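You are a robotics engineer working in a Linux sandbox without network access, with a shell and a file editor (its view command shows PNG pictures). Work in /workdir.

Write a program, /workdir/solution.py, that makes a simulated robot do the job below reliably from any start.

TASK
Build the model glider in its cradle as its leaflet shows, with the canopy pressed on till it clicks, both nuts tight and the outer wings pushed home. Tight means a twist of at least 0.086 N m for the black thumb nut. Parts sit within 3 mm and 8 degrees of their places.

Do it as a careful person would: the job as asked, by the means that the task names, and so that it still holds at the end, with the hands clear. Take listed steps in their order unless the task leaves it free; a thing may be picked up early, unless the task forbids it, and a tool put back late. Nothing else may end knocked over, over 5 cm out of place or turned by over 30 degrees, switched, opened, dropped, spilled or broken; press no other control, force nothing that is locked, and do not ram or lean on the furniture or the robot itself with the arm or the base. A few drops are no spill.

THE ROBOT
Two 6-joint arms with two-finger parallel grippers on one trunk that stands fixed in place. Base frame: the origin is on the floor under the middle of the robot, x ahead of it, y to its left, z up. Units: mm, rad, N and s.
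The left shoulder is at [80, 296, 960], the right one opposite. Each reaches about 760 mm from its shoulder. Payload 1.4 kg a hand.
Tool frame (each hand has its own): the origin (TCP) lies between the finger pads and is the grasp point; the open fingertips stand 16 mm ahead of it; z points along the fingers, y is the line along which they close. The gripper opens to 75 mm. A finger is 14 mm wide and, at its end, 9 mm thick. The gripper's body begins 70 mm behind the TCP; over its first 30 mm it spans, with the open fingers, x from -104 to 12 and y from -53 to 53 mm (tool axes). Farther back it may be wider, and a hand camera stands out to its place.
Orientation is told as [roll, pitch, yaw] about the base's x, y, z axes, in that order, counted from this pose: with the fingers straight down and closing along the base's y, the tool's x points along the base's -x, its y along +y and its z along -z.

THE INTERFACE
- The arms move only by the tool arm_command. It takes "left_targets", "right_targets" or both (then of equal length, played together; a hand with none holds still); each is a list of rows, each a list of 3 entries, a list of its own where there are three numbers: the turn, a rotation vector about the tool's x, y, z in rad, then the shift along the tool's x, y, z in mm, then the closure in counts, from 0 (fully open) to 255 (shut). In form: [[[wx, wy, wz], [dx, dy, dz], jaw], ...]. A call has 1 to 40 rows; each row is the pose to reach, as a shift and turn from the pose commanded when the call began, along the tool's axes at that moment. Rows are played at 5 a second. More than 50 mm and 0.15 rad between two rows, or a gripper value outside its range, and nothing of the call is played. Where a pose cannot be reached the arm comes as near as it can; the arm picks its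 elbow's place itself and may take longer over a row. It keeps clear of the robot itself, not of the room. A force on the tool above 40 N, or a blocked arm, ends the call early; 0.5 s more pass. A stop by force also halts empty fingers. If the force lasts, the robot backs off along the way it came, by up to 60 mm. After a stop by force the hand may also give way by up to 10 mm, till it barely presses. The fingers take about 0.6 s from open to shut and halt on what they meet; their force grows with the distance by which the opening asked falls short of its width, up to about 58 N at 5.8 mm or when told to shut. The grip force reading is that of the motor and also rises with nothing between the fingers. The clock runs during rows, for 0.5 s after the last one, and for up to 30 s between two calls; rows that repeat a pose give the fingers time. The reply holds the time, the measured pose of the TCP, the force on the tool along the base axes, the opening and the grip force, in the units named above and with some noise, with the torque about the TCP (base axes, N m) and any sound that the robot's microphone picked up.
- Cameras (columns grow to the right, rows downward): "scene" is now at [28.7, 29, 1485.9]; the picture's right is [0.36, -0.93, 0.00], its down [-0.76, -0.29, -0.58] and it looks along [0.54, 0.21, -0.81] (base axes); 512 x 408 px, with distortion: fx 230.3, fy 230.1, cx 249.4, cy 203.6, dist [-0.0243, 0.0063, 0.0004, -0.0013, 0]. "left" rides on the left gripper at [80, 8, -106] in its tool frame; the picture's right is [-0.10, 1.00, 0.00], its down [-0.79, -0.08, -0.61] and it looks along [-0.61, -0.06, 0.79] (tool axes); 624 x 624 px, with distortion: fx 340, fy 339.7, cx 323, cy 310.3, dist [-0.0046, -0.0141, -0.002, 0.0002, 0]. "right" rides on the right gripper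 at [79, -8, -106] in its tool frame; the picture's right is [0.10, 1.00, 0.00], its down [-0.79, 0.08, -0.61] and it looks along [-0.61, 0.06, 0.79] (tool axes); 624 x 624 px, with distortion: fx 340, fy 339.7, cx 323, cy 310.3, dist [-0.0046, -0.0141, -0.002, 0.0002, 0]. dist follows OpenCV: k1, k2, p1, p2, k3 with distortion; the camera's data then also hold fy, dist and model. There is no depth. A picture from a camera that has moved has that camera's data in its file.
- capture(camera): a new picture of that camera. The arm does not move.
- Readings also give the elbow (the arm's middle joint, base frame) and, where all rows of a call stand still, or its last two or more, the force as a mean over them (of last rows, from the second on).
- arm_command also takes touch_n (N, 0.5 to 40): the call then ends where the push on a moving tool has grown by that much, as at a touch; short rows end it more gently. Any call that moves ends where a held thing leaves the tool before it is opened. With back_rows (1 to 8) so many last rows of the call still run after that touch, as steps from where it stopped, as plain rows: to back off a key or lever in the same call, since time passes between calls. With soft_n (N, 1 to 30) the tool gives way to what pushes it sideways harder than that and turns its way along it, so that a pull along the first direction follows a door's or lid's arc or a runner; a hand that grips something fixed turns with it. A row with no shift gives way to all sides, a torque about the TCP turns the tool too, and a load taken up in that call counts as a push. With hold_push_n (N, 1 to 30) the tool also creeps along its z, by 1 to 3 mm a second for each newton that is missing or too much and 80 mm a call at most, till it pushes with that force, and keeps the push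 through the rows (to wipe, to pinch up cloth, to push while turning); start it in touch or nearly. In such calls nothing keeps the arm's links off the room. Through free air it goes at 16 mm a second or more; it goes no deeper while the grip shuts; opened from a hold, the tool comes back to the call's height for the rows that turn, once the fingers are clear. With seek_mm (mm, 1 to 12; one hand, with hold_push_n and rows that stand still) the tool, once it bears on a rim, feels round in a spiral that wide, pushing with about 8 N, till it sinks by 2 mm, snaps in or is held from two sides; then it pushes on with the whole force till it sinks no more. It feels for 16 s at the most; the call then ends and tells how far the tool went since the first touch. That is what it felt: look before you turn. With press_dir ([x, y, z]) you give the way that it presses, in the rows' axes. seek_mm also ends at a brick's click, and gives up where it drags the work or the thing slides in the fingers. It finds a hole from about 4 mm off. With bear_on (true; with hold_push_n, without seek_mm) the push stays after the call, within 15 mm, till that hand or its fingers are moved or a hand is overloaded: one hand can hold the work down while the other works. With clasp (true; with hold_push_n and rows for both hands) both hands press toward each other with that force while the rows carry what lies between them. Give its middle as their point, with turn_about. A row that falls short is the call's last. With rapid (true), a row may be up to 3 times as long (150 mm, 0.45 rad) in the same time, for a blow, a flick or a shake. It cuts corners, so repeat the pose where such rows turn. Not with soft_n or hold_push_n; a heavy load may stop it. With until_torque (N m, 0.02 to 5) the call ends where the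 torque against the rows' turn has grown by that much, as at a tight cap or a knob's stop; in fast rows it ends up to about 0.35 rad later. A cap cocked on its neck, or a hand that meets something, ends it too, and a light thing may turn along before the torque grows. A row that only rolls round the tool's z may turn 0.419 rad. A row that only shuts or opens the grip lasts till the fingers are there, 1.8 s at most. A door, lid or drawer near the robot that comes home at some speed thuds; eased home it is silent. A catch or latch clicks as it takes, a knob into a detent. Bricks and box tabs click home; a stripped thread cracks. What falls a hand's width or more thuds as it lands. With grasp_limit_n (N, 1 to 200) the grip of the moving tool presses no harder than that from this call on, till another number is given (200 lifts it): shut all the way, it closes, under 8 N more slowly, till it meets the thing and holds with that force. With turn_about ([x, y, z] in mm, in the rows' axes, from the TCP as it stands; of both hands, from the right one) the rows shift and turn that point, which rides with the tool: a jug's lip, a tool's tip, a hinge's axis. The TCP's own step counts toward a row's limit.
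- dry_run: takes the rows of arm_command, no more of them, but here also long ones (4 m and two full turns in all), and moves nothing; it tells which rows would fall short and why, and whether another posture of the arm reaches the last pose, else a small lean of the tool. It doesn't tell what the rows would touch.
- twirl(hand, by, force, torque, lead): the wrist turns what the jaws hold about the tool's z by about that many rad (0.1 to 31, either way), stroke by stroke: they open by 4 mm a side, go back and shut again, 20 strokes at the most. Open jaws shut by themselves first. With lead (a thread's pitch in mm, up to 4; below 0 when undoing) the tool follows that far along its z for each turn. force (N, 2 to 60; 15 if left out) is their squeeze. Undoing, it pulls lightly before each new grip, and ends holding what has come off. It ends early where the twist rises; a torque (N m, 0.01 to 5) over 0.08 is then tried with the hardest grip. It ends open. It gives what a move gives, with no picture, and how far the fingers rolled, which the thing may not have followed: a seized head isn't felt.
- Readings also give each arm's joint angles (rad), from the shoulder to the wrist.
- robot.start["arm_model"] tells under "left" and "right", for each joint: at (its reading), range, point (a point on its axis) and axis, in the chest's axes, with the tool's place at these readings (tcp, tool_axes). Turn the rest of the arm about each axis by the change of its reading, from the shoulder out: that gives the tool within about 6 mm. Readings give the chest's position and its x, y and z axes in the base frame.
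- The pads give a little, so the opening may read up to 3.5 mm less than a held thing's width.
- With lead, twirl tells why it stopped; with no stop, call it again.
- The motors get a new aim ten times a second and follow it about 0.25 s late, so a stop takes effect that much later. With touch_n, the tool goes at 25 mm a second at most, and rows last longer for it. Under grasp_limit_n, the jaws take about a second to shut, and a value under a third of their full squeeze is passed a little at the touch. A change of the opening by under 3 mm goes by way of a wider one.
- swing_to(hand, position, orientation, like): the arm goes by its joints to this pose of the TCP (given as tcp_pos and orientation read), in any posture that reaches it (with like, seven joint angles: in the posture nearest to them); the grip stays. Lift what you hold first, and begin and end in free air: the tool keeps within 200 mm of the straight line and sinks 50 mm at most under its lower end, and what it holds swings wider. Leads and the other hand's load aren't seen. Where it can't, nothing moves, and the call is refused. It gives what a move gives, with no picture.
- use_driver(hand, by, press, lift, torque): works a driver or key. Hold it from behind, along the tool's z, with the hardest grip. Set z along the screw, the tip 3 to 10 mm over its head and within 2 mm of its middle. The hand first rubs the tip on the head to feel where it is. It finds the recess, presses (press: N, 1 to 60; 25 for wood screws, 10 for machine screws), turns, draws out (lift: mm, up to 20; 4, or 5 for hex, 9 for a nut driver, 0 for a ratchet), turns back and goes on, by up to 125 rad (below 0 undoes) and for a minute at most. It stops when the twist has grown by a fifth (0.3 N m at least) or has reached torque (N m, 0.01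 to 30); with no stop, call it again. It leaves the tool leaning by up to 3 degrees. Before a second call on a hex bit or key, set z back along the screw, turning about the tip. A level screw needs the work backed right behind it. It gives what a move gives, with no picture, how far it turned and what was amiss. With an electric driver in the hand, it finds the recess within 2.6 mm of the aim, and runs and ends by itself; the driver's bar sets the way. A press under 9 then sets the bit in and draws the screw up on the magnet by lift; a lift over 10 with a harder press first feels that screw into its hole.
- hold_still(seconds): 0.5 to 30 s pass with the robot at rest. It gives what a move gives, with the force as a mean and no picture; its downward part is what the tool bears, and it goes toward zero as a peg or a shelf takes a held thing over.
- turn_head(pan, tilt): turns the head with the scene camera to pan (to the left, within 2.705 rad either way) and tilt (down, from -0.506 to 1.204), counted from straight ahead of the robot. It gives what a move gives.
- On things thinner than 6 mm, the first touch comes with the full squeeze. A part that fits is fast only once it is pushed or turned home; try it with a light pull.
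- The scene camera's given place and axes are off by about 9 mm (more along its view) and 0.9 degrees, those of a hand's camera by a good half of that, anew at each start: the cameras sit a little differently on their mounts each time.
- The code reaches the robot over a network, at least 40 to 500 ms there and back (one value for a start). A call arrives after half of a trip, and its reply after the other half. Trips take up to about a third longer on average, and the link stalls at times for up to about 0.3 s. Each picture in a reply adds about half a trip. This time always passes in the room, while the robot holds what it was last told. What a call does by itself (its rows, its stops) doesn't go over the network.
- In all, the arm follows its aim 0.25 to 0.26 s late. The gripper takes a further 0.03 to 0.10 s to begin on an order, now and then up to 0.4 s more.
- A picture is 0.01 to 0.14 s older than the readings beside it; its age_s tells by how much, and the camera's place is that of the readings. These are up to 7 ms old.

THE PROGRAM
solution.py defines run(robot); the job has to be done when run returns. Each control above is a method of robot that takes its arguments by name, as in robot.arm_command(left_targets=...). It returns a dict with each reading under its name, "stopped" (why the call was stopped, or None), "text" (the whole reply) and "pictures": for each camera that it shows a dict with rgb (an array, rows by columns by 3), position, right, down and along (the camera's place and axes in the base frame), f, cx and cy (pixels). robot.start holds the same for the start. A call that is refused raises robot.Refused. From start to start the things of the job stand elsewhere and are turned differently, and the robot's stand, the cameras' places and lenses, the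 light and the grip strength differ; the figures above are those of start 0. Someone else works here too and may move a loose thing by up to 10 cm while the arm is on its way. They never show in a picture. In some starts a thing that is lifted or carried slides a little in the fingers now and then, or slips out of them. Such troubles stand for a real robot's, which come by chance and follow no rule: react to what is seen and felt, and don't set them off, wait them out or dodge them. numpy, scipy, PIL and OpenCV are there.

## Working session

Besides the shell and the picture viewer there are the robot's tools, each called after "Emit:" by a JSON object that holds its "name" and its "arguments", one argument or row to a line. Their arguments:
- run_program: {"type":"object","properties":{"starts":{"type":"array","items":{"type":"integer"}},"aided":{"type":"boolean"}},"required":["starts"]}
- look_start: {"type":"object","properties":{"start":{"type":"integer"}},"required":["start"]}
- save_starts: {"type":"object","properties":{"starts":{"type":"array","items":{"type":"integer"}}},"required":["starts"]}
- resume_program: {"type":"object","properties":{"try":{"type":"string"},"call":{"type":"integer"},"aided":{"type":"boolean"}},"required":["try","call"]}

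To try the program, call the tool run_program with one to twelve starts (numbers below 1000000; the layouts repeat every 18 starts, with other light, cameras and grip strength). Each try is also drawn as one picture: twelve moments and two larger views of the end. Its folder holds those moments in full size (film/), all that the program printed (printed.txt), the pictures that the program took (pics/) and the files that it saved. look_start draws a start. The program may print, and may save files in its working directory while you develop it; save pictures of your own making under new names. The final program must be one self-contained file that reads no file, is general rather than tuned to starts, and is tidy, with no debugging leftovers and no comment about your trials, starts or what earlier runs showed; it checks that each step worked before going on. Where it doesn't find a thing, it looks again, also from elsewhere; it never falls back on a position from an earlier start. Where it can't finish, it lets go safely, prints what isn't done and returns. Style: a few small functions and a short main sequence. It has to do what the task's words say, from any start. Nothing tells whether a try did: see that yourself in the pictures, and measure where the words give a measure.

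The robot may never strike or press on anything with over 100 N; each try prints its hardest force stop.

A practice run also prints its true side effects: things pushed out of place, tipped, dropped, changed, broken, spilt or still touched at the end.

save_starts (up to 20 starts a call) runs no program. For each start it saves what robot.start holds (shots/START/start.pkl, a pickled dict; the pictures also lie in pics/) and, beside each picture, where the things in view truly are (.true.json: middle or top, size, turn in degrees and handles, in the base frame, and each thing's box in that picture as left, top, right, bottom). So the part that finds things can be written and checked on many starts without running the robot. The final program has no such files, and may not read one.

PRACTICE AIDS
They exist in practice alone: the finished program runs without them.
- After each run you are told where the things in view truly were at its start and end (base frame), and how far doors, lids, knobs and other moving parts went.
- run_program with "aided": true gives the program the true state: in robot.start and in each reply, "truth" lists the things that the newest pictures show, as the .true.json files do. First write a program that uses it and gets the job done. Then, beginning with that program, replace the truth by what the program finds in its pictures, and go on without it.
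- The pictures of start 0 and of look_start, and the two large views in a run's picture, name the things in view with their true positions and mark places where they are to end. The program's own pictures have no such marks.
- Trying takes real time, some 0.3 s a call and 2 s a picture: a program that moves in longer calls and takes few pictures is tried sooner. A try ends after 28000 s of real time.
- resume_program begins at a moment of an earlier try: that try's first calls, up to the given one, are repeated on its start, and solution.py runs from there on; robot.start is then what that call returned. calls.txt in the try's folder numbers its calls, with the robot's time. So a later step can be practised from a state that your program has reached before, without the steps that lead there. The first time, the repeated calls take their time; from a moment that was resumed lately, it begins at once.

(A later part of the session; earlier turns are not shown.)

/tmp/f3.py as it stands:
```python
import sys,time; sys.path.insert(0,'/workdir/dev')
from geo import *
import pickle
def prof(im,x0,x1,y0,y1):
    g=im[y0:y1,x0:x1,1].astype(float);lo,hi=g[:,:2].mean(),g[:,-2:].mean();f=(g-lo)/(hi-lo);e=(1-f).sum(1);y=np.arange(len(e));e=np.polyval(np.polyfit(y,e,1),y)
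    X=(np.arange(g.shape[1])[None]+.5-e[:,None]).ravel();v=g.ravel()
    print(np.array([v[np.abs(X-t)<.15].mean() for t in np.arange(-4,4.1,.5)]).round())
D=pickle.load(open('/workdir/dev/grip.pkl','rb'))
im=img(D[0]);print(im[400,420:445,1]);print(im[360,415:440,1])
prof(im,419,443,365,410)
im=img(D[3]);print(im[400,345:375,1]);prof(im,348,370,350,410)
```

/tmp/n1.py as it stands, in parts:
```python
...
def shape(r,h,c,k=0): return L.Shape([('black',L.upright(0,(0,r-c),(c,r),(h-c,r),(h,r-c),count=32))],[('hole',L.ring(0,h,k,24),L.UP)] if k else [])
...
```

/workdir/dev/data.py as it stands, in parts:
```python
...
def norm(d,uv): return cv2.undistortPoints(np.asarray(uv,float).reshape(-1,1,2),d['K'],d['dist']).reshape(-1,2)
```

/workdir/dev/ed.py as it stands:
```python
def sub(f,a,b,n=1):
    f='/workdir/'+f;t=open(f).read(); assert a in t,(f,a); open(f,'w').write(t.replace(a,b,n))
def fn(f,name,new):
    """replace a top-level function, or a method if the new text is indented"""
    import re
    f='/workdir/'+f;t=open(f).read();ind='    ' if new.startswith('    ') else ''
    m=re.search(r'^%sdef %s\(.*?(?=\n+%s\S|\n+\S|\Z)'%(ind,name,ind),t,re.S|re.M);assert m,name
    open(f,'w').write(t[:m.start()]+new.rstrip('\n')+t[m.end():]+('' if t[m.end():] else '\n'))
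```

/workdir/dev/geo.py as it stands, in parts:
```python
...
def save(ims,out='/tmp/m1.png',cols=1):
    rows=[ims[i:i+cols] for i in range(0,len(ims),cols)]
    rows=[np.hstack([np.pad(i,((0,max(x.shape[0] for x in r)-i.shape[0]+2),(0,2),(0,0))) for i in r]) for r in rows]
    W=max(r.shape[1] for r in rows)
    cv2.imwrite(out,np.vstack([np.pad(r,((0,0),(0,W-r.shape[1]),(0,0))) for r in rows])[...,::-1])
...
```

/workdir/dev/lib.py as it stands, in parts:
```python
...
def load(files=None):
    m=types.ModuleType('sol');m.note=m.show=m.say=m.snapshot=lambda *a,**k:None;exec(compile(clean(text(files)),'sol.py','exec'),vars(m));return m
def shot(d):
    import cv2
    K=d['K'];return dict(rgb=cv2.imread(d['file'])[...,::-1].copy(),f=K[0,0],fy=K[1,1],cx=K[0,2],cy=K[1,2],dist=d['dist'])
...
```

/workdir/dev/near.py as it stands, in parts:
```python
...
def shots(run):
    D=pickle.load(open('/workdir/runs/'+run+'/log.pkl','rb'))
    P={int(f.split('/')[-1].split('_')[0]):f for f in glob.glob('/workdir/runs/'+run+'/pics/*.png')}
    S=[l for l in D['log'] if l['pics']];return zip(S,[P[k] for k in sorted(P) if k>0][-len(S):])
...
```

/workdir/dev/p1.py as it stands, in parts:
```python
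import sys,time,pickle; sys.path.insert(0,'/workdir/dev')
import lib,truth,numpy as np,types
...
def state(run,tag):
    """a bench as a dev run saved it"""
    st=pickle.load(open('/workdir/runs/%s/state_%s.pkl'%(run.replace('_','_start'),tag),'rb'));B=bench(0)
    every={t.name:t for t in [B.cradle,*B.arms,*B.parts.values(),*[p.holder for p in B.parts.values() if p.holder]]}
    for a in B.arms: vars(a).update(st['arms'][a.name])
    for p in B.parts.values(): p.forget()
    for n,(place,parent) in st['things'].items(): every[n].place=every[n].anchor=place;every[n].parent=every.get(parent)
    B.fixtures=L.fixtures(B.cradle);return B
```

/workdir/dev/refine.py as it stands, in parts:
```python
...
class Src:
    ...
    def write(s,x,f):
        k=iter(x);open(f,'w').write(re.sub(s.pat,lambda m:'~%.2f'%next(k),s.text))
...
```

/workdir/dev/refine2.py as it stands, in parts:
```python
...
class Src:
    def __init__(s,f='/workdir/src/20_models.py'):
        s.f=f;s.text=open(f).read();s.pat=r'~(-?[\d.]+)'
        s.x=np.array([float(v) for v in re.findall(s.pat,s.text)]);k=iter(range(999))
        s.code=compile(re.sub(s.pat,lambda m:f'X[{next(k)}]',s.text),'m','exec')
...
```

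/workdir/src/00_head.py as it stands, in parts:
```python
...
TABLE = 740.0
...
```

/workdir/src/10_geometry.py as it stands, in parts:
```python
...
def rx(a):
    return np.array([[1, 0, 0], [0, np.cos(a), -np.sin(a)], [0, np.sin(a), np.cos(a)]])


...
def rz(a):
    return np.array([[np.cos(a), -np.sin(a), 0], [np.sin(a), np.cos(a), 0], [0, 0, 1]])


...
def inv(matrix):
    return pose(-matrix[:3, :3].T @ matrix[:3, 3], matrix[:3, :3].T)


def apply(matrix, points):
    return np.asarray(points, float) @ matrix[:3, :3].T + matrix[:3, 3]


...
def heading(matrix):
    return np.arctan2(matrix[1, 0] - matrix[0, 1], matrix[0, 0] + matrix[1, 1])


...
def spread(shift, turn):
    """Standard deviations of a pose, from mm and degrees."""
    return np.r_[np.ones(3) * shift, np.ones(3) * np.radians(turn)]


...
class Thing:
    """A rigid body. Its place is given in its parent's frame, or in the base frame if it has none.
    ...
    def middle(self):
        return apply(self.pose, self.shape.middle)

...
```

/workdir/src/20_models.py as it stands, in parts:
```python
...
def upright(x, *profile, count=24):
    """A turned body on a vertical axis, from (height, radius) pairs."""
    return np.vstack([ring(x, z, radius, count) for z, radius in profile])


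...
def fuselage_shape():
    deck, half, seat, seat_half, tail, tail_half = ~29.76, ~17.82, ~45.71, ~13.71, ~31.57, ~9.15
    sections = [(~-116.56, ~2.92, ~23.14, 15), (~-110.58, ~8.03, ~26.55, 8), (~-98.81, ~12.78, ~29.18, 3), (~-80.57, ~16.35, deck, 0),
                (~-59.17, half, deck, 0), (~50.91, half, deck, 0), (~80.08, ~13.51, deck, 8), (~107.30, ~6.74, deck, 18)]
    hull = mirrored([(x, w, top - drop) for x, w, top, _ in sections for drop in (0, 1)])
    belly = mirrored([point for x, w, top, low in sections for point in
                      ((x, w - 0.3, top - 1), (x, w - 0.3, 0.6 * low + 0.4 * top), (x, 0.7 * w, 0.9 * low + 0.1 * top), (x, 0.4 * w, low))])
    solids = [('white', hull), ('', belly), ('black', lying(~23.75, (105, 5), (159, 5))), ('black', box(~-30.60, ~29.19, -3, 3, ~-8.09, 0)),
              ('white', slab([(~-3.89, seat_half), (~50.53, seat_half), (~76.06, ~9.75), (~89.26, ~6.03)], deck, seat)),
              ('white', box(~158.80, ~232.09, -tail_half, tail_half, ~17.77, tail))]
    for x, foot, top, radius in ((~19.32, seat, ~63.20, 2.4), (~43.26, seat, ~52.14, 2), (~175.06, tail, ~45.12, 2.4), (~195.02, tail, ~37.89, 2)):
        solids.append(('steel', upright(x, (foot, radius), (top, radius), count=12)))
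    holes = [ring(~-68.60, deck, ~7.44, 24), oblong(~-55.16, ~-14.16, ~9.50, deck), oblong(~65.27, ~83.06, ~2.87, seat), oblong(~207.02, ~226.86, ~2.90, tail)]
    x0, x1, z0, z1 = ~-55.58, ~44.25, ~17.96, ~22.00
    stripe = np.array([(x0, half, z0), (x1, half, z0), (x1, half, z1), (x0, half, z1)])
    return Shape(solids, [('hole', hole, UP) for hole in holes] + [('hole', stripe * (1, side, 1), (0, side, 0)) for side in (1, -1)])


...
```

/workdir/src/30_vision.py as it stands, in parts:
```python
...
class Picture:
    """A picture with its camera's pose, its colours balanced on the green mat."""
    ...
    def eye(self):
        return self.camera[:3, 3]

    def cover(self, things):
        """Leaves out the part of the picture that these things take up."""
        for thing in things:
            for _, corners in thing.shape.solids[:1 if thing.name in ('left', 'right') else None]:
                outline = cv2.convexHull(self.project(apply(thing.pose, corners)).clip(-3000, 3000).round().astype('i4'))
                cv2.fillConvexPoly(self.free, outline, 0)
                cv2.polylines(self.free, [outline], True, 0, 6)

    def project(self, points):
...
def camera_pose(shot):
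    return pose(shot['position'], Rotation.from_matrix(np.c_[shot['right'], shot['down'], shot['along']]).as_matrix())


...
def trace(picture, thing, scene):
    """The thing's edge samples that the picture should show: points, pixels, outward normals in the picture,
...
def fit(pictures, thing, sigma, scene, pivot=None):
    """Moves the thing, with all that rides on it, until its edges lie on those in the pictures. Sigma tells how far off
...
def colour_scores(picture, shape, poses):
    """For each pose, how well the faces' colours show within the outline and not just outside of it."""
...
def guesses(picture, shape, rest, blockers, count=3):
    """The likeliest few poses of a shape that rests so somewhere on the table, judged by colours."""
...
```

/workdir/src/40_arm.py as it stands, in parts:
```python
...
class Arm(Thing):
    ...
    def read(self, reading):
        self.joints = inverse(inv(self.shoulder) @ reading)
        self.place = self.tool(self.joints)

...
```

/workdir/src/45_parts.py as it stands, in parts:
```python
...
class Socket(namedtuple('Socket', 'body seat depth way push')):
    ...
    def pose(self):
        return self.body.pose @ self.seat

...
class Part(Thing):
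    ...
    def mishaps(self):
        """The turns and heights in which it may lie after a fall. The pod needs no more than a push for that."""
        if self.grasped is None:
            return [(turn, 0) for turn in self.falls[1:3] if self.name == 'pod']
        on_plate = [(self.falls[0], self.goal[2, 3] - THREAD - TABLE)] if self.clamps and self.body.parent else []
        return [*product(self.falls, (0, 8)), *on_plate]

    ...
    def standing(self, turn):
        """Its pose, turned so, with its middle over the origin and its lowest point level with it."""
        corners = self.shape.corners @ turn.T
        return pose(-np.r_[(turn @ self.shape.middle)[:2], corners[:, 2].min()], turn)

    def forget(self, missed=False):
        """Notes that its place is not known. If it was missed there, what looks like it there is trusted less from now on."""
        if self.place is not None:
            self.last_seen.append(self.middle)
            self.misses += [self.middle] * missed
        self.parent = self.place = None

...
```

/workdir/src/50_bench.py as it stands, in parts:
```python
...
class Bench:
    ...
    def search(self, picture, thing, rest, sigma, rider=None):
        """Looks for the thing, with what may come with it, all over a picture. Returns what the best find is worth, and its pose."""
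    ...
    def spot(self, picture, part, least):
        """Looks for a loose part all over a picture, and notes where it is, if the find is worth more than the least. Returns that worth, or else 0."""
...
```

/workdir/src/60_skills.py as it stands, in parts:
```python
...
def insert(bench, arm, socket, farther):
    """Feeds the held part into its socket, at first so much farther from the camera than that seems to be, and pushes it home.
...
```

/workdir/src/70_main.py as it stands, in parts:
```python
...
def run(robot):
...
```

```bash
cd /workdir && export OMP_NUM_THREADS=1; cat > dev/refind.py <<'EOF'
"""refind.py RUN state part truthname FROM TO [grasped]: looks for a fallen part in the logged pictures"""
import sys,glob,pickle,cv2,time; sys.path.insert(0,'/workdir/dev')
import p1,numpy as np
from geo import save
L=p1.L;run,tag,name,tn=sys.argv[1:5];a,b=map(int,sys.argv[5:7]);B=p1.state(run,tag);p=B.parts[name]
d='/workdir/runs/'+run.replace('_','_start');D=pickle.load(open(d+'/log.pkl','rb'))
P={int(f.split('/')[-1].split('_')[0]):f for f in glob.glob(d+'/pics/*.png')};S=[l for l in D['log'] if l['pics']]
if len(sys.argv)>7: p.grasped=np.eye(4)
p.forget();ims=[]
for l,f in zip(S,[P[k] for k in sorted(P) if k>0][-len(S):]):
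    if not a<=l['n']<=b: continue
    (c,shot),=l['pics'].items();arm=B.arms[c=='right'];shot=dict(shot,rgb=cv2.imread(f)[...,::-1].copy())
    arm.read(L.camera_pose(shot)@L.inv(arm.rated_mount));pic=L.Picture(shot,arm.pose@arm.mount);pic.cover([arm,*arm.fingers.values()])
    t=[t for t in l['rep'].get('truth') or [] if tn in t['name'] and 'holder' not in t['name']];t0=time.time()
    p.place=None;p.hints=[];w=B.spot(pic,p,0.4)
    if w or t: print(l['n'],c[0],'%.0fs w%.2f'%(time.time()-t0,w),(p.middle.round(),p.pose[2,:3].round(2),'d%.0f'%np.linalg.norm(p.middle-pic.eye)) if w else '','T',[np.round(x['centre']).astype(int).tolist() for x in t],flush=True)
    if w>0.6:
        u=pic.project(p.middle[None])[0];s=400/(2.6*p.shape.radius*340/np.linalg.norm(p.middle-pic.eye));M=np.array([[-s,0,200+s*u[0]],[0,-s,200+s*u[1]]])
        im=cv2.warpAffine(shot['rgb'],M,(400,400),flags=cv2.INTER_CUBIC)
        for q in L.trace(pic,p,B.things)[1]@M[:,:2].T+M[:,2]: cv2.circle(im,tuple(q.round().astype(int).tolist()),0,(255,0,255))
        cv2.putText(im,'%s %d %.2f'%(run,l['n'],w),(3,14),0,.5,(255,255,0));ims.append(im)
if ims: save(ims[:8],'/tmp/r_%s.png'%run,4)
EOF
(timeout 500 python3 dev/refind.py 030_139 fin pod pod 757 795 > /tmp/a.txt 2>&1 & timeout 500 python3 dev/refind.py 030_143 fin pod pod 772 810 > /tmp/b.txt 2>&1; wait); cat /tmp/a.txt; echo; cat /tmp/b.txt
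```

```text
757 l 3s w1.15 (array([396., 106., 753.]), array([0.51, 0.85, 0.15]), 'd265') T [[393, 104, 754]]
760 r 3s w0.00  T [[393, 104, 754]]
763 l 3s w0.00  T [[393, 104, 754]]
765 l 4s w0.67 (array([382., 139., 769.]), array([0., 0., 1.]), 'd325') T [[393, 104, 754]]
768 r 3s w0.40 (array([620., -75., 754.]), array([0.51, 0.85, 0.15]), 'd470') T [[393, 104, 754]]
771 l 2s w0.00  T [[393, 104, 754]]
774 r 2s w0.50 (array([357.,  97., 754.]), array([ 0.51, -0.85,  0.15]), 'd351') T [[393, 104, 754]]
776 r 2s w0.41 (array([628., -88., 754.]), array([0.51, 0.85, 0.15]), 'd359') T [[393, 104, 754]]
779 l 3s w0.50 (array([226., 110., 754.]), array([0.51, 0.85, 0.15]), 'd343') T [[393, 104, 754]]
782 r 3s w0.54 (array([321.,  74., 769.]), array([-0.,  0.,  1.]), 'd410') T [[393, 104, 754]]
785 l 3s w0.56 (array([375., 107., 754.]), array([ 0.51, -0.85,  0.15]), 'd402') T [[393, 104, 754]]
787 l 3s w1.11 (array([396., 106., 753.]), array([0.51, 0.85, 0.15]), 'd245') T [[393, 104, 754]]
790 r 2s w0.00  T [[393, 104, 754]]
792 r 2s w0.00  T [[393, 104, 754]]
794 r 3s w0.41 (array([ 740., -180.,  769.]), array([-0., -0.,  1.]), 'd492') T [[393, 104, 754]]

772 l 4s w1.15 (array([662., 220., 753.]), array([ 0.51, -0.84,  0.15]), 'd331') T [[678, 228, 754]]
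775 r 2s w0.00  T [[678, 228, 754]]
778 l 5s w0.84 (array([666., 212., 754.]), array([ 0.51, -0.85,  0.15]), 'd395') T [[678, 228, 754]]
780 l 4s w1.09 (array([662., 220., 753.]), array([ 0.51, -0.85,  0.15]), 'd413') T [[678, 228, 754]]
783 r 2s w0.41 (array([ 655., -141.,  754.]), array([0.51, 0.85, 0.15]), 'd457') T [[678, 228, 754]]
786 l 4s w1.16 (array([664., 220., 753.]), array([ 0.51, -0.84,  0.15]), 'd334') T [[678, 228, 754]]
789 r 2s w0.00  T [[678, 228, 754]]
791 r 2s w0.00  T [[678, 228, 754]]
794 l 5s w0.81 (array([661., 215., 754.]), array([ 0.51, -0.85,  0.15]), 'd483') T [[678, 228, 754]]
797 r 5s w0.70 (array([662., 211., 754.]), array([ 0.51, -0.85,  0.15]), 'd661') T [[678, 228, 754]]
800 l 4s w0.91 (array([660., 216., 754.]), array([ 0.51, -0.85,  0.15]), 'd491') T [[678, 228, 754]]
803 r 2s w0.49 (array([654., 181., 754.]), array([0.51, 0.85, 0.15]), 'd437') T [[678, 228, 754]]
805 r 3s w0.42 (array([ 647., -180.,  754.]), array([ 0.51, -0.85,  0.15]), 'd424') T [[678, 228, 754]]
807 r 2s w0.00  T [[678, 228, 754]]
810 l 3s w0.45 (array([667., -32., 754.]), array([ 0.51, -0.85,  0.15]), 'd435') T [[678, 228, 754]]
```

```bash
cd /workdir && export OMP_NUM_THREADS=1; grep -E 'TROUBLE|SURVEY' runs/030_start148/notes.txt | head -4 | cut -c1-110; (timeout 500 python3 dev/refind.py 030_149 surveyed fuselage fuselage 147 200 g > /tmp/a.txt 2>&1 & timeout 500 python3 dev/refind.py 030_148 battery weight weight 263 310 g > /tmp/b.txt 2>&1; wait); cat /tmp/a.txt | cut -c1-130; echo; cat /tmp/b.txt | cut -c1-130; python3 - <<'EOF'
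import cv2,numpy as np
ims=[cv2.imread('/tmp/r_030_%d.png'%k) for k in (139,143,149)]
ims=[i[:400] for i in ims if i is not None]
cv2.imwrite('/tmp/m1.png',np.vstack([np.pad(i,((0,0),(0,1600-i.shape[1]),(0,0))) for i in ims]))
EOF
```

```text
71 SURVEY batter 1.05 weight 1.06 fin 1.01 pod 1.05 red wi 1.06 !!
263 TROUBLE weight the left arm was stopped: stopped in row 8 (left hand): the held thing left the tool; the c
286 TROUBLE weight the fingers missed the weight !!
309 TROUBLE weight the fingers missed the weight !!
152 r 16s w0.55 (array([ 519., -233.,  758.]), array([-0.,  1., -0.]), 'd247') T [[517, -220, 773]]
154 r 16s w0.00  T [[517, -220, 773]]
156 r 11s w0.00  T [[517, -220, 773]]
158 r 14s w0.00  T [[517, -220, 773]]
160 r 11s w0.51 (array([ 532., -217.,  775.]), array([-0.,  0.,  1.]), 'd314') T [[517, -220, 773]]
163 l 14s w0.46 (array([638., 140., 750.]), array([ 0.  , -1.  ,  0.01]), 'd418') T [[517, -220, 773]]
165 l 12s w0.49 (array([743., 353., 784.]), array([ 0., -0.,  1.]), 'd479') T [[517, -220, 773]]
168 r 13s w0.65 (array([ 395., -240.,  775.]), array([-0.,  0.,  1.]), 'd263') T [[517, -220, 773]]
171 l 9s w0.00  T [[517, -220, 773]]
173 l 14s w0.49 (array([ 510., -202.,  784.]), array([-0.,  0.,  1.]), 'd495') T [[517, -220, 773]]
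176 r 13s w0.00  T [[517, -220, 773]]
179 l 12s w0.40 (array([628., 195., 784.]), array([-0.,  0.,  1.]), 'd443') T [[517, -220, 773]]
182 r 16s w0.56 (array([ 393., -236.,  783.]), array([-0.,  0.,  1.]), 'd292') T [[517, -220, 773]]
185 l 13s w0.00  T [[517, -220, 773]]
187 l 5s w0.00  T [[517, -220, 773]]
189 l 8s w0.00  T [[517, -220, 773]]
192 r 15s w0.54 (array([ 411., -234.,  782.]), array([ 0.25, -0.32,  0.91]), 'd214') T [[517, -220, 773]]
194 r 12s w0.52 (array([ 536., -215.,  776.]), array([-0.,  0.,  1.]), 'd356') T [[517, -220, 773]]
197 l 15s w0.45 (array([ 562., -200.,  771.]), array([-0.27, -0.96,  0.07]), 'd630') T [[517, -220, 773]]
199 l 11s w0.00  T [[517, -220, 773]]

268 l 1s w1.22 (array([624., 218., 752.]), array([-0.,  0.,  1.]), 'd360') T [[620, 219, 752]]
270 l 4s w0.58 (array([ 330., -271.,  759.]), array([0.07, 0.03, 1.  ]), 'd465') T [[620, 219, 752]]
272 l 5s w0.45 (array([ 312., -346.,  747.]), array([ 0., -1.,  0.]), 'd562') T [[620, 219, 752]]
274 l 5s w0.61 (array([ 333., -270.,  761.]), array([-0.09,  0.1 ,  0.99]), 'd441') T [[620, 219, 752]]
276 l 8s w0.69 (array([601.,  53., 756.]), array([ 0.  , -0.99,  0.13]), 'd414') T [[620, 219, 752]]
280 l 6s w0.60 (array([338.,  51., 755.]), array([ 0.  , -1.  ,  0.02]), 'd191') T [[620, 219, 752]]
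291 l 5s w0.57 (array([342.,  53., 751.]), array([-0.02, -1.  ,  0.06]), 'd209') T [[620, 219, 752]]
293 l 4s w0.57 (array([ 332., -266.,  761.]), array([ 0.07, -0.03,  1.  ]), 'd460') T [[620, 219, 752]]
295 l 5s w0.56 (array([ 337., -233.,  758.]), array([-0.01, -0.02,  1.  ]), 'd459') T [[620, 219, 752]]
297 l 4s w0.61 (array([ 332., -269.,  761.]), array([0.11, 0.02, 0.99]), 'd441') T [[620, 219, 752]]
299 l 5s w0.61 (array([584.,  50., 768.]), array([0.08, 0.08, 0.99]), 'd388') T [[620, 219, 752]]
303 l 6s w0.46 (array([ 550., -272.,  767.]), array([0.03, 0.04, 1.  ]), 'd464') T [[620, 219, 752]]Traceback (most recent call last):
  File "<stdin>", line 4, in <module>
    pad_width = _as_pairs(pad_width, array.ndim, as_index=True)
    raise ValueError("index can't contain negative values")
ValueError: index can't contain negative values
```

View /tmp/m1.png

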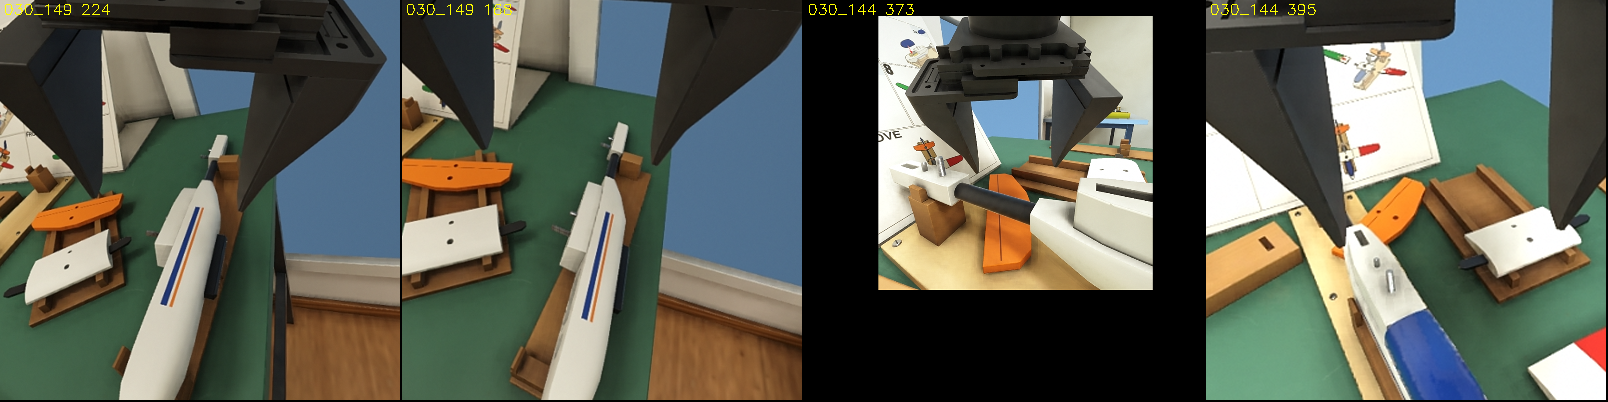

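```bash
cd /workdir && export OMP_NUM_THREADS=1; cat > /tmp/e2.py <<'EOF'
import sys; sys.path.insert(0,'/workdir/dev')
from ed import sub,fn
f='src/45_parts.py'
sub(f,"return [*product(self.falls, (0, 8)), *on_plate]","return [*product(self.falls, {0, 8, self.upright[2, 3] - TABLE}), *on_plate]")
EOF
python3 /tmp/e2.py; (timeout 500 python3 dev/refind.py 030_149 surveyed fuselage fuselage 147 168 g > /tmp/a.txt 2>&1 & timeout 500 python3 dev/refind.py 030_149 surveyed fuselage fuselage 192 227 g > /tmp/b.txt 2>&1; wait); cat /tmp/a.txt /tmp/b.txt | cut -c1-130
```

```text
152 r 19s w0.55 (array([ 519., -233.,  758.]), array([-0.,  1., -0.]), 'd247') T [[517, -220, 773]]
154 r 21s w0.00  T [[517, -220, 773]]
156 r 15s w0.00  T [[517, -220, 773]]
158 r 19s w0.00  T [[517, -220, 773]]
160 r 20s w0.51 (array([ 532., -217.,  775.]), array([-0.,  0.,  1.]), 'd314') T [[517, -220, 773]]
163 l 21s w0.46 (array([638., 140., 750.]), array([ 0.  , -1.  ,  0.01]), 'd418') T [[517, -220, 773]]
165 l 16s w0.49 (array([743., 353., 784.]), array([ 0., -0.,  1.]), 'd479') T [[517, -220, 773]]
168 r 18s w0.65 (array([ 395., -240.,  775.]), array([-0.,  0.,  1.]), 'd263') T [[517, -220, 773]]
192 r 22s w0.54 (array([ 411., -234.,  782.]), array([ 0.25, -0.32,  0.91]), 'd214') T [[517, -220, 773]]
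194 r 20s w0.52 (array([ 536., -215.,  776.]), array([-0.,  0.,  1.]), 'd356') T [[517, -220, 773]]
197 l 23s w0.46 (array([ 554., -179.,  780.]), array([-0.24, -0.96,  0.11]), 'd607') T [[517, -220, 773]]
199 l 18s w0.00  T [[517, -220, 773]]
202 r 24s w0.59 (array([ 526., -226.,  776.]), array([-0.,  0.,  1.]), 'd329') T [[517, -220, 773]]
205 l 23s w0.52 (array([ 535., -249.,  759.]), array([-0.,  1., -0.]), 'd779') T [[517, -220, 773]]
207 l 20s w0.49 (array([ 612., -224.,  756.]), array([ 0.35, -0.91, -0.2 ]), 'd602') T [[517, -220, 773]]
210 r 16s w0.49 (array([ 532., -216.,  776.]), array([-0., -0.,  1.]), 'd304') T [[517, -220, 773]]
213 l 14s w0.00  T [[517, -220, 773]]
216 r 15s w0.00  T [[517, -220, 773]]
219 l 19s w0.00  T [[517, -220, 773]]
222 r 11s w0.44 (array([ 553., -212.,  783.]), array([-0.  , -0.19,  0.98]), 'd210') T [[517, -220, 773]]
224 r 19s w0.60 (array([ 402., -236.,  783.]), array([ 0.19, -0.3 ,  0.93]), 'd198') T [[517, -220, 773]]
227 l 17s w0.45 (array([639., 283., 755.]), array([ 0.07,  0.99, -0.14]), 'd249') T [[517, -220, 773]]
```

```bash
cd /workdir; export OMP_NUM_THREADS=1; cat > /tmp/f2.py <<'EOF'
import sys,glob,pickle,cv2,time; sys.path.insert(0,'/workdir/dev')
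import p1,numpy as np
from geo import save
L=p1.L;run='030_149';B=p1.state(run,'surveyed');p=B.parts['fuselage'];p.grasped=np.eye(4);home=p.pose;p.forget()
d='/workdir/runs/'+run.replace('_','_start');D=pickle.load(open(d+'/log.pkl','rb'))
P={int(f.split('/')[-1].split('_')[0]):f for f in glob.glob(d+'/pics/*.png')};S=[l for l in D['log'] if l['pics']];ims=[]
print(home.round(2))
for l,f in zip(S,[P[k] for k in sorted(P) if k>0][-len(S):]):
    if l['n'] not in (152,160,194,202): continue
    (c,shot),=l['pics'].items();arm=B.arms[c=='right'];shot=dict(shot,rgb=cv2.imread(f)[...,::-1].copy())
    arm.read(L.camera_pose(shot)@L.inv(arm.rated_mount));pic=L.Picture(shot,arm.pose@arm.mount);pic.cover([arm,*arm.fingers.values()])
    rest=L.pose((0,0,756))@p.standing(p.falls[2] if p.falls[2][2,1]>0 else p.falls[1])
    G=L.guesses(pic,p.shape,rest,[o for o in B.things if o is not p.holder])
    w,where=B.search(pic,p,rest,L.spread((4,4,8),(7.3,7.3,5)))
    print(l['n'],len(G),[L.apply(g,p.shape.middle).round() for g in G],'w %.2f'%w,where is not None and (L.apply(where,p.shape.middle).round(),where[2,:3].round(2)))
    im=shot['rgb'].copy()
    if where is not None:
        p.place=where
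        for q in L.trace(pic,p,B.things)[1]: cv2.circle(im,tuple(q.round().astype(int).tolist()),0,(255,0,255))
        p.place=None
    ims.append(im[::-1,::-1].copy())
save(ims,'/tmp/m1.png',4)
EOF
python3 /tmp/f2.py
```

```text
[[   0.99    0.11    0.    447.51]
 [  -0.11    0.99    0.01 -220.44]
 [  -0.     -0.01    1.    754.43]
 [   0.      0.      0.      1.  ]]
152 3 [array([707.,  67., 774.]), array([ 467., -228.,  774.]), array([ 512., -125.,  774.])] w 0.36 (array([ 466., -229.,  770.]), array([-0.04,  1.  , -0.03]))
160 3 [array([675.,  46., 774.]), array([665., 549., 774.]), array([ 499., -222.,  774.])] w 0.47 (array([676.,  47., 780.]), array([-0.05,  1.  , -0.01]))
194 3 [array([678.,  54., 774.]), array([488., -93., 774.]), array([ 517., -245.,  774.])] w 0.49 (array([ 518., -239.,  759.]), array([ 0.15,  0.99, -0.03]))
202 3 [array([718., 318., 774.]), array([ 464., -228.,  774.]), array([687., 300., 774.])] w 0.44 (array([ 463., -229.,  778.]), array([0.02, 1.  , 0.09]))
```

View /tmp/m1.png

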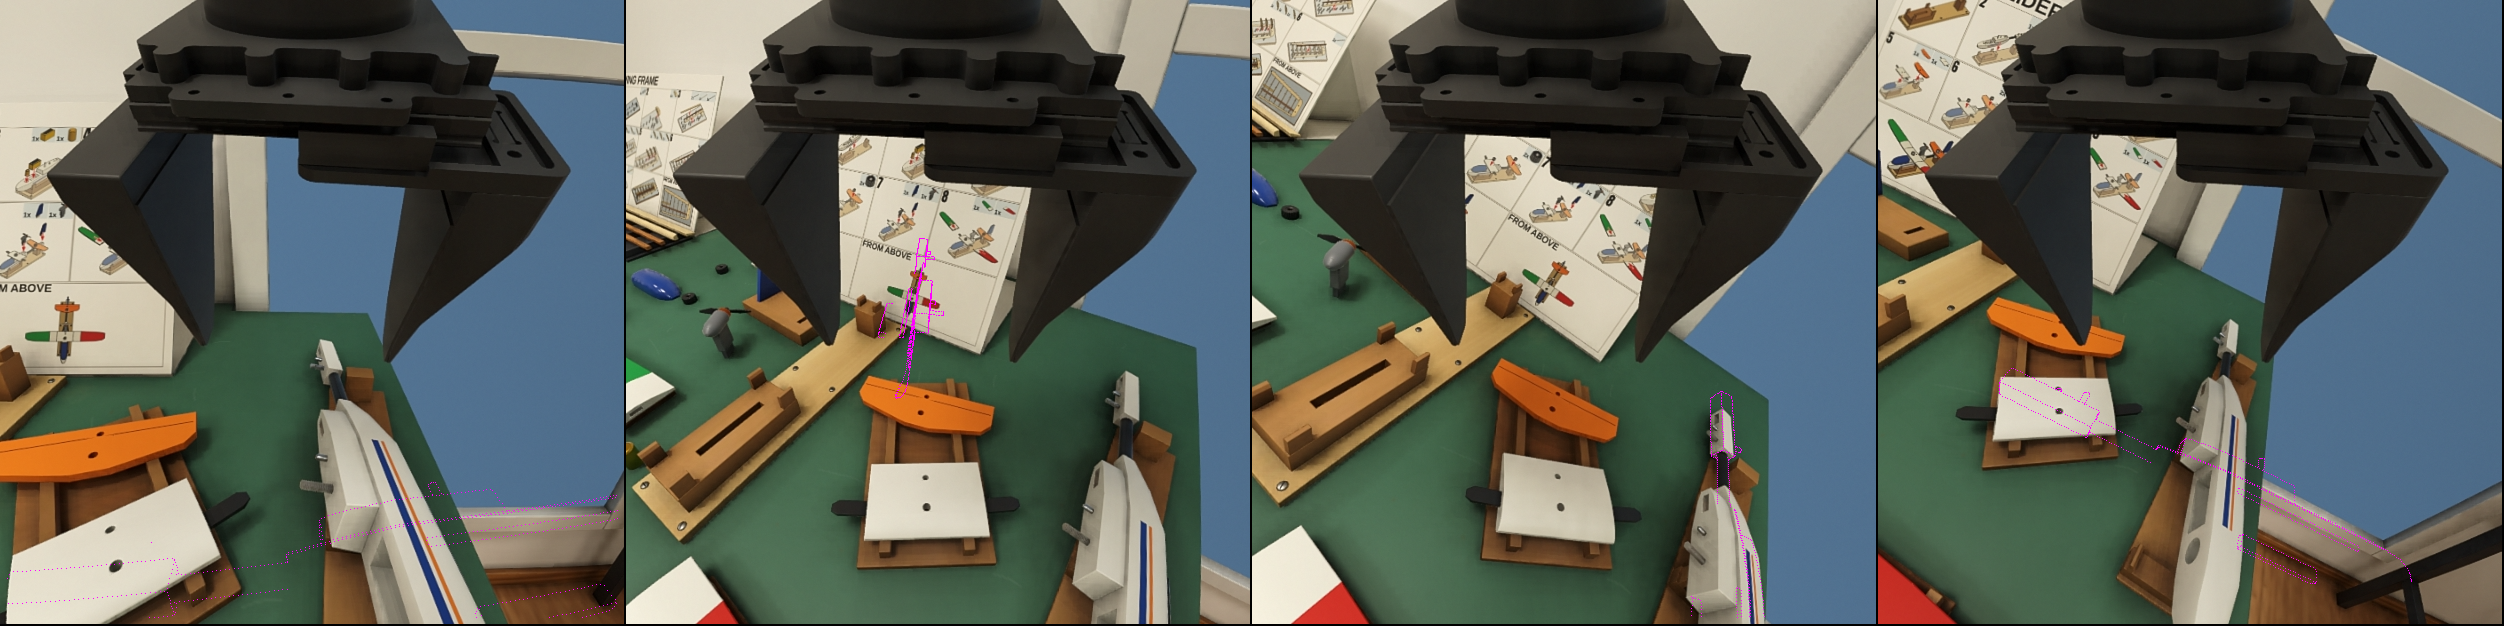

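```bash
cd /workdir && sed -n 60,160p src/10_geometry.py
```

```text
class Shape:
    """Convex solids (colour, corners) and flat marks (colour, outline, normal), sampled along their edges and faces.
    A solid without a colour is known only roughly: it hides and hinders, but its edges are not looked for."""

    def __init__(self, solids, marks=()):
        self.solids, self.marks = solids, marks
        self.corners = np.vstack([item[1] for item in (*solids, *marks)])
        self.low, self.high = self.corners.min(0), self.corners.max(0)
        self.middle = (self.low + self.high) / 2
        self.radius = norm(self.corners - self.middle, axis=1).max()
        hulls = [ConvexHull(corners) for _, corners in solids]
        planes = [np.unique(hull.equations.round(4), axis=0) for hull in hulls]
        self.planes, self.first = np.vstack(planes), np.cumsum([0] + [len(p) for p in planes[:-1]])
        self.sample_edges(hulls)
        self.sample_faces(hulls)
        self.probes = np.vstack([self.corners, self.points[::max(2, len(self.points) // 350)], self.skin[:200]])

    def sample_edges(self, hulls):
        edges, base = [], 0
        for (colour, corners), hull in zip(self.solids, hulls):
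            for i, k in np.argwhere(hull.neighbors > np.arange(len(hull.neighbors))[:, None]):
                one, other = hull.equations[[i, hull.neighbors[i, k]], :3]
                if one @ other < 0.9999:
                    edges.append((*(base + np.delete(hull.simplices[i], k)), one, other, one + other, one @ other < 0.6, colour))
            base += len(corners)
        for colour, corners, normal in self.marks:
            for k, corner in enumerate(corners):
                inward = corners.mean(0) - corner
                edges.append((base + k, base + (k + 1) % len(corners), normal, normal, inward, True, colour))
            base += len(corners)
        start, end, *traits = map(np.array, zip(*edges))
        length = norm(self.corners[end] - self.corners[start], axis=1)
        count = np.maximum(1, np.round(length / np.clip(self.radius / 30, 0.7, 2))).astype(int)
        self.start, self.end, self.length = (np.repeat(v, count) for v in (start, end, length / count))
        self.normal1, self.normal2, self.outward, self.sharp, self.colour = (np.repeat(v, count, axis=0) for v in traits)
        self.share = np.concatenate([(np.arange(n) + 0.5) / n for n in count])[:, None]
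        self.points = self.corners[self.start] * (1 - self.share) + self.corners[self.end] * self.share
        self.along = unit(self.corners[self.end] - self.corners[self.start])

    def sample_faces(self, hulls, count=500):
        random = np.random.default_rng(0)
        faces = np.vstack([hull.points[hull.simplices] for hull in hulls])
        area = norm(np.cross(faces[:, 1] - faces[:, 0], faces[:, 2] - faces[:, 0]), axis=1)
        chosen = random.choice(len(faces), count, p=area / area.sum())
        self.skin = np.einsum('nk,nkd->nd', random.dirichlet((1, 1, 1), count), faces[chosen])
        self.skin_normal = np.vstack([hull.equations[:, :3] for hull in hulls])[chosen]
        self.skin_colour = np.repeat([colour for colour, _ in self.solids], [len(h.simplices) for h in hulls])[chosen]

    def distance(self, points):
        """A lower bound of each point's distance from the solids, negative inside."""
        return np.maximum.reduceat(points @ self.planes[:, :3].T + self.planes[:, 3], self.first, axis=1).min(1)

    def gap(self, points, most):
        """How near the points come to the solids, if nearer than the most."""
        near = points[((points > self.low - most) & (points < self.high + most)).all(1)]
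        return min(self.distance(near).min(), most) if len(near) else most

    def hides(self, points, eye, grow):
        """Which points the solids, grown by so much, hide from the eye."""
        ray = eye - points
        nearest = np.clip(((self.middle - points) * ray).sum(1) / (ray * ray).sum(1), 0, 1)
        near = norm(points + nearest[:, None] * ray - self.middle, axis=1) < self.radius + 3
        room = grow - points[near] @ self.planes[:, :3].T - self.planes[:, 3]
        rate = ray[near] @ self.planes[:, :3].T + 1e-9
        enter = np.maximum.reduceat(np.where(rate < 0, room / rate, 0), self.first, axis=1)
        leave = np.minimum.reduceat(np.where(rate > 0, room / rate, 1), self.first, axis=1)
        near[near] = (np.maximum(enter, 0) < leave).any(1)
        return near

    def outline(self, eye):
        """The edge samples that show from the eye, and which of them lie on the silhouette."""
        one, other = (((eye - self.points) * normal).sum(1) for normal in (self.normal1, self.normal2))
        shown = np.flatnonzero(np.where(self.sharp, np.maximum(one, other) > 0, one * other < 0) & (self.colour != ''))
        shown = shown[~self.hides(self.points[shown], eye, -0.15)]
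        return shown, (one * other < 0)[shown]


class Thing:
    """A rigid body. Its place is given in its parent's frame, or in the base frame if it has none.
    Its anchor is the place that each new look at it starts from."""
    berth = 0  # how much farther than from other things the hands keep from it

    def __init__(self, name, shape, place=None, parent=None):
        self.name, self.shape, self.place, self.parent, self.anchor = name, shape, place, parent, place

    @property
    def pose(self):
        return self.parent.pose @ self.place if self.parent else self.place

    @property
    def middle(self):
        return apply(self.pose, self.shape.middle)

    def put(self, where, parent):
        self.parent, self.place = parent, from_step(to_step(inv(parent.pose) @ where if parent else where))

    def rides_on(self, other):
        return self is other or (self.parent is not None and self.parent.rides_on(other))
```

```bash
cd /workdir && export OMP_NUM_THREADS=1; cat > /tmp/e3.py <<'EOF'
import sys; sys.path.insert(0,'/workdir/dev')
from ed import sub,fn
sub('src/20_models.py',"('', belly)","('white', belly)")
EOF
cp src/20_models.py /tmp/20_keep.py; python3 /tmp/e3.py; python3 /tmp/f2.py | tail -4; cp /tmp/20_keep.py src/20_models.py; python3 - <<'EOF'
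import cv2
im=cv2.imread('/tmp/m1.png');cv2.imwrite('/tmp/m1.png',cv2.resize(im[250:],None,fx=.75,fy=.75,interpolation=cv2.INTER_AREA))
EOF
```

```text
152 3 [array([453., -75., 774.]), array([629.,   5., 774.]), array([ 490., -206.,  774.])] w 0.50 (array([ 489., -216.,  785.]), array([ 0.06,  0.99, -0.15]))
160 3 [array([464., -69., 774.]), array([641.,  14., 774.]), array([ 494., -210.,  774.])] w 0.48 (array([ 497., -214.,  772.]), array([ 0.03,  0.95, -0.3 ]))
194 3 [array([459., -59., 774.]), array([ 658., -198.,  774.]), array([747., 105., 774.])] w 0.43 (array([ 659., -199.,  774.]), array([ 0.14,  0.99, -0.02]))
202 3 [array([463., -66., 774.]), array([ 390., -227.,  774.]), array([ 532., -221.,  774.])] w 0.68 (array([ 392., -227.,  789.]), array([0.07, 0.99, 0.13]))
```

View /tmp/m1.png

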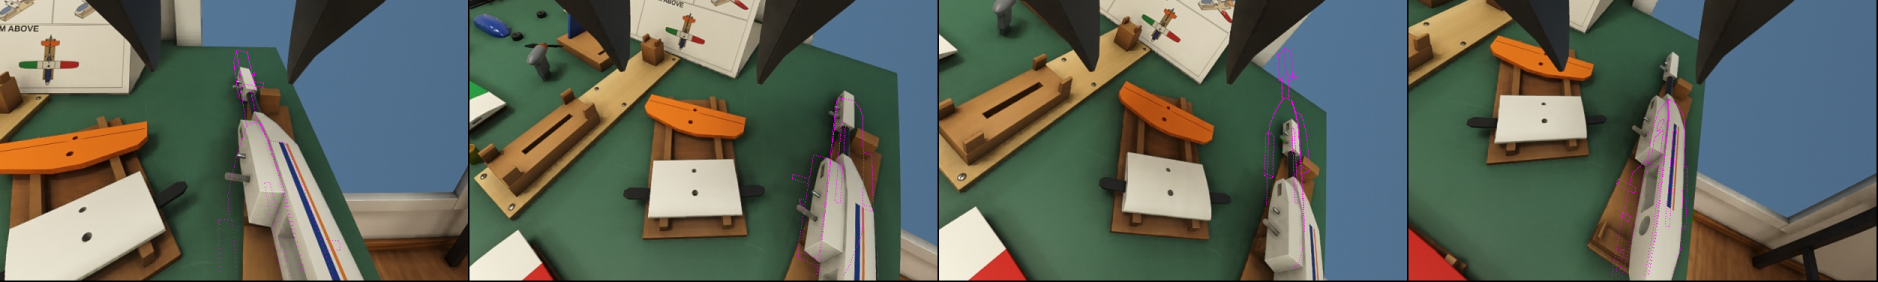

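```bash
cd /workdir && export OMP_NUM_THREADS=1; python3 - <<'EOF'
t=open('/tmp/f2.py').read()
a=t.index("    G=L.guesses");b=t.index("    im=shot['rgb'].copy()")
t=t[:a]+'''    mid=L.apply(home,p.shape.middle);F=[];t0=time.time()
    for roll in (1.0,1.3,1.6):
      for dy in (-12,0,12):
        g=L.pose((*mid[:2],775),L.rz(L.heading(home)))@L.pose((0,dy,0),L.rx(roll))@L.pose(-p.shape.middle)
        tr=L.Thing('t',p.shape,g)
        for sc in (1,.5,.25): s=L.fit([pic],tr,L.spread((8,6,6),(8,3,4))*sc,[tr])
        F.append((s,L.colour_scores(pic,p.shape,tr.pose[None])[0],tr.pose))
    F.sort(key=lambda f:-f[0]);where=F[0][2]
    print(l['n'],[(round(f[0],2),round(f[1],2),L.apply(f[2],p.shape.middle).round().tolist(),f[2][2,:3].round(2).tolist()) for f in F[:2]],round(time.time()-t0))
'''+t[b:].replace("im[::-1,::-1]","im[::-1,::-1][250:]")
open('/tmp/f3.py','w').write(t)
EOF
python3 /tmp/f3.py | tail -4 | sed 's/np.float..//g'
```

```text
152 [(0.37, (0.33), [500.0, -220.0, 774.0], [-0.05, 1.0, -0.01]), (0.36, (0.31), [509.0, -225.0, 772.0], [-0.01, 0.97, 0.26])] 2
160 [(0.41, (0.29), [512.0, -229.0, 770.0], [-0.1, 1.0, -0.01]), (0.39, (0.29), [502.0, -227.0, 767.0], [-0.06, 0.94, 0.34])] 2
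194 [(0.46, (0.32), [504.0, -220.0, 781.0], [-0.15, 0.98, -0.16]), (0.42, (0.33), [509.0, -229.0, 775.0], [-0.13, 0.82, 0.55])] 2
202 [(0.38, (0.3), [506.0, -221.0, 777.0], [-0.0, 0.98, 0.18]), (0.37, (0.26), [513.0, -219.0, 776.0], [-0.04, 1.0, -0.04])] 2
```

```bash
cd /workdir && export OMP_NUM_THREADS=1; sed -i 's/for roll in (1.0,1.3,1.6)/for roll in (-1.0,-1.3,-1.6)/' /tmp/f3.py; python3 /tmp/f3.py | tail -4 | sed 's/np.float..//g'; sed -i 's/p.falls\[2\]\[2,1\]>0/p.falls[2][2,1]<0/' /tmp/f2.py;  python3 /tmp/f2.py | tail -4; python3 /tmp/e3.py; python3 /tmp/f2.py | tail -4; cp /tmp/20_keep.py src/20_models.py
```

```text
152 [(0.52, (0.35), [511.0, -220.0, 776.0], [-0.09, -0.98, 0.2]), (0.45, (0.37), [511.0, -224.0, 771.0], [-0.07, -1.0, 0.06])] 2
160 [(0.56, (0.34), [509.0, -220.0, 777.0], [-0.06, -0.98, 0.21]), (0.53, (0.34), [508.0, -220.0, 776.0], [-0.09, -0.97, 0.2])] 2
194 [(0.65, (0.38), [519.0, -209.0, 786.0], [-0.16, -0.96, 0.24]), (0.46, (0.29), [507.0, -218.0, 779.0], [-0.07, -0.67, 0.74])] 2
202 [(0.33, (0.34), [504.0, -216.0, 777.0], [-0.08, -0.92, 0.39]), (0.33, (0.22), [508.0, -226.0, 776.0], [-0.04, -1.0, -0.08])] 2
152 3 [array([630.,  44., 774.]), array([ 742., -143.,  774.]), array([ 633., -206.,  774.])] w 0.53 (array([ 629., -205.,  777.]), array([ 0.12, -0.99,  0.02]))
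160 3 [array([645.,  90., 774.]), array([629., -56., 774.]), array([ 646., -204.,  774.])] w 0.57 (array([ 639., -208.,  777.]), array([ 0.07, -0.96,  0.26]))
194 3 [array([655.,  74., 774.]), array([ 643., -201.,  774.]), array([436., -98., 774.])] w 0.50 (array([ 644., -200.,  778.]), array([ 0.07, -1.  ,  0.03]))
202 3 [array([ 637., -203.,  774.]), array([612., -65., 774.]), array([694., 314., 774.])] w 0.56 (array([ 640., -201.,  774.]), array([ 0.13, -0.99, -0.1 ]))
152 3 [array([589., -44., 774.]), array([591., -86., 774.]), array([ 552., -216.,  774.])] w 0.35 (array([590., -87., 773.]), array([-0.01, -1.  , -0.03]))
160 3 [array([609., -64., 774.]), array([643., 100., 774.]), array([ 539., -217.,  774.])] w 0.54 (array([642., 102., 775.]), array([-0.06, -0.99,  0.12]))
194 3 [array([608.,   9., 774.]), array([624., -25., 774.]), array([659.,  99., 774.])] w 0.43 (array([658.,  99., 771.]), array([-0.18, -0.98, -0.09]))
202 3 [array([ 496., -208.,  774.]), array([607., -65., 774.]), array([589., -87., 774.])] w 0.65 (array([ 492., -217.,  788.]), array([-0.01, -0.99,  0.16]))
```

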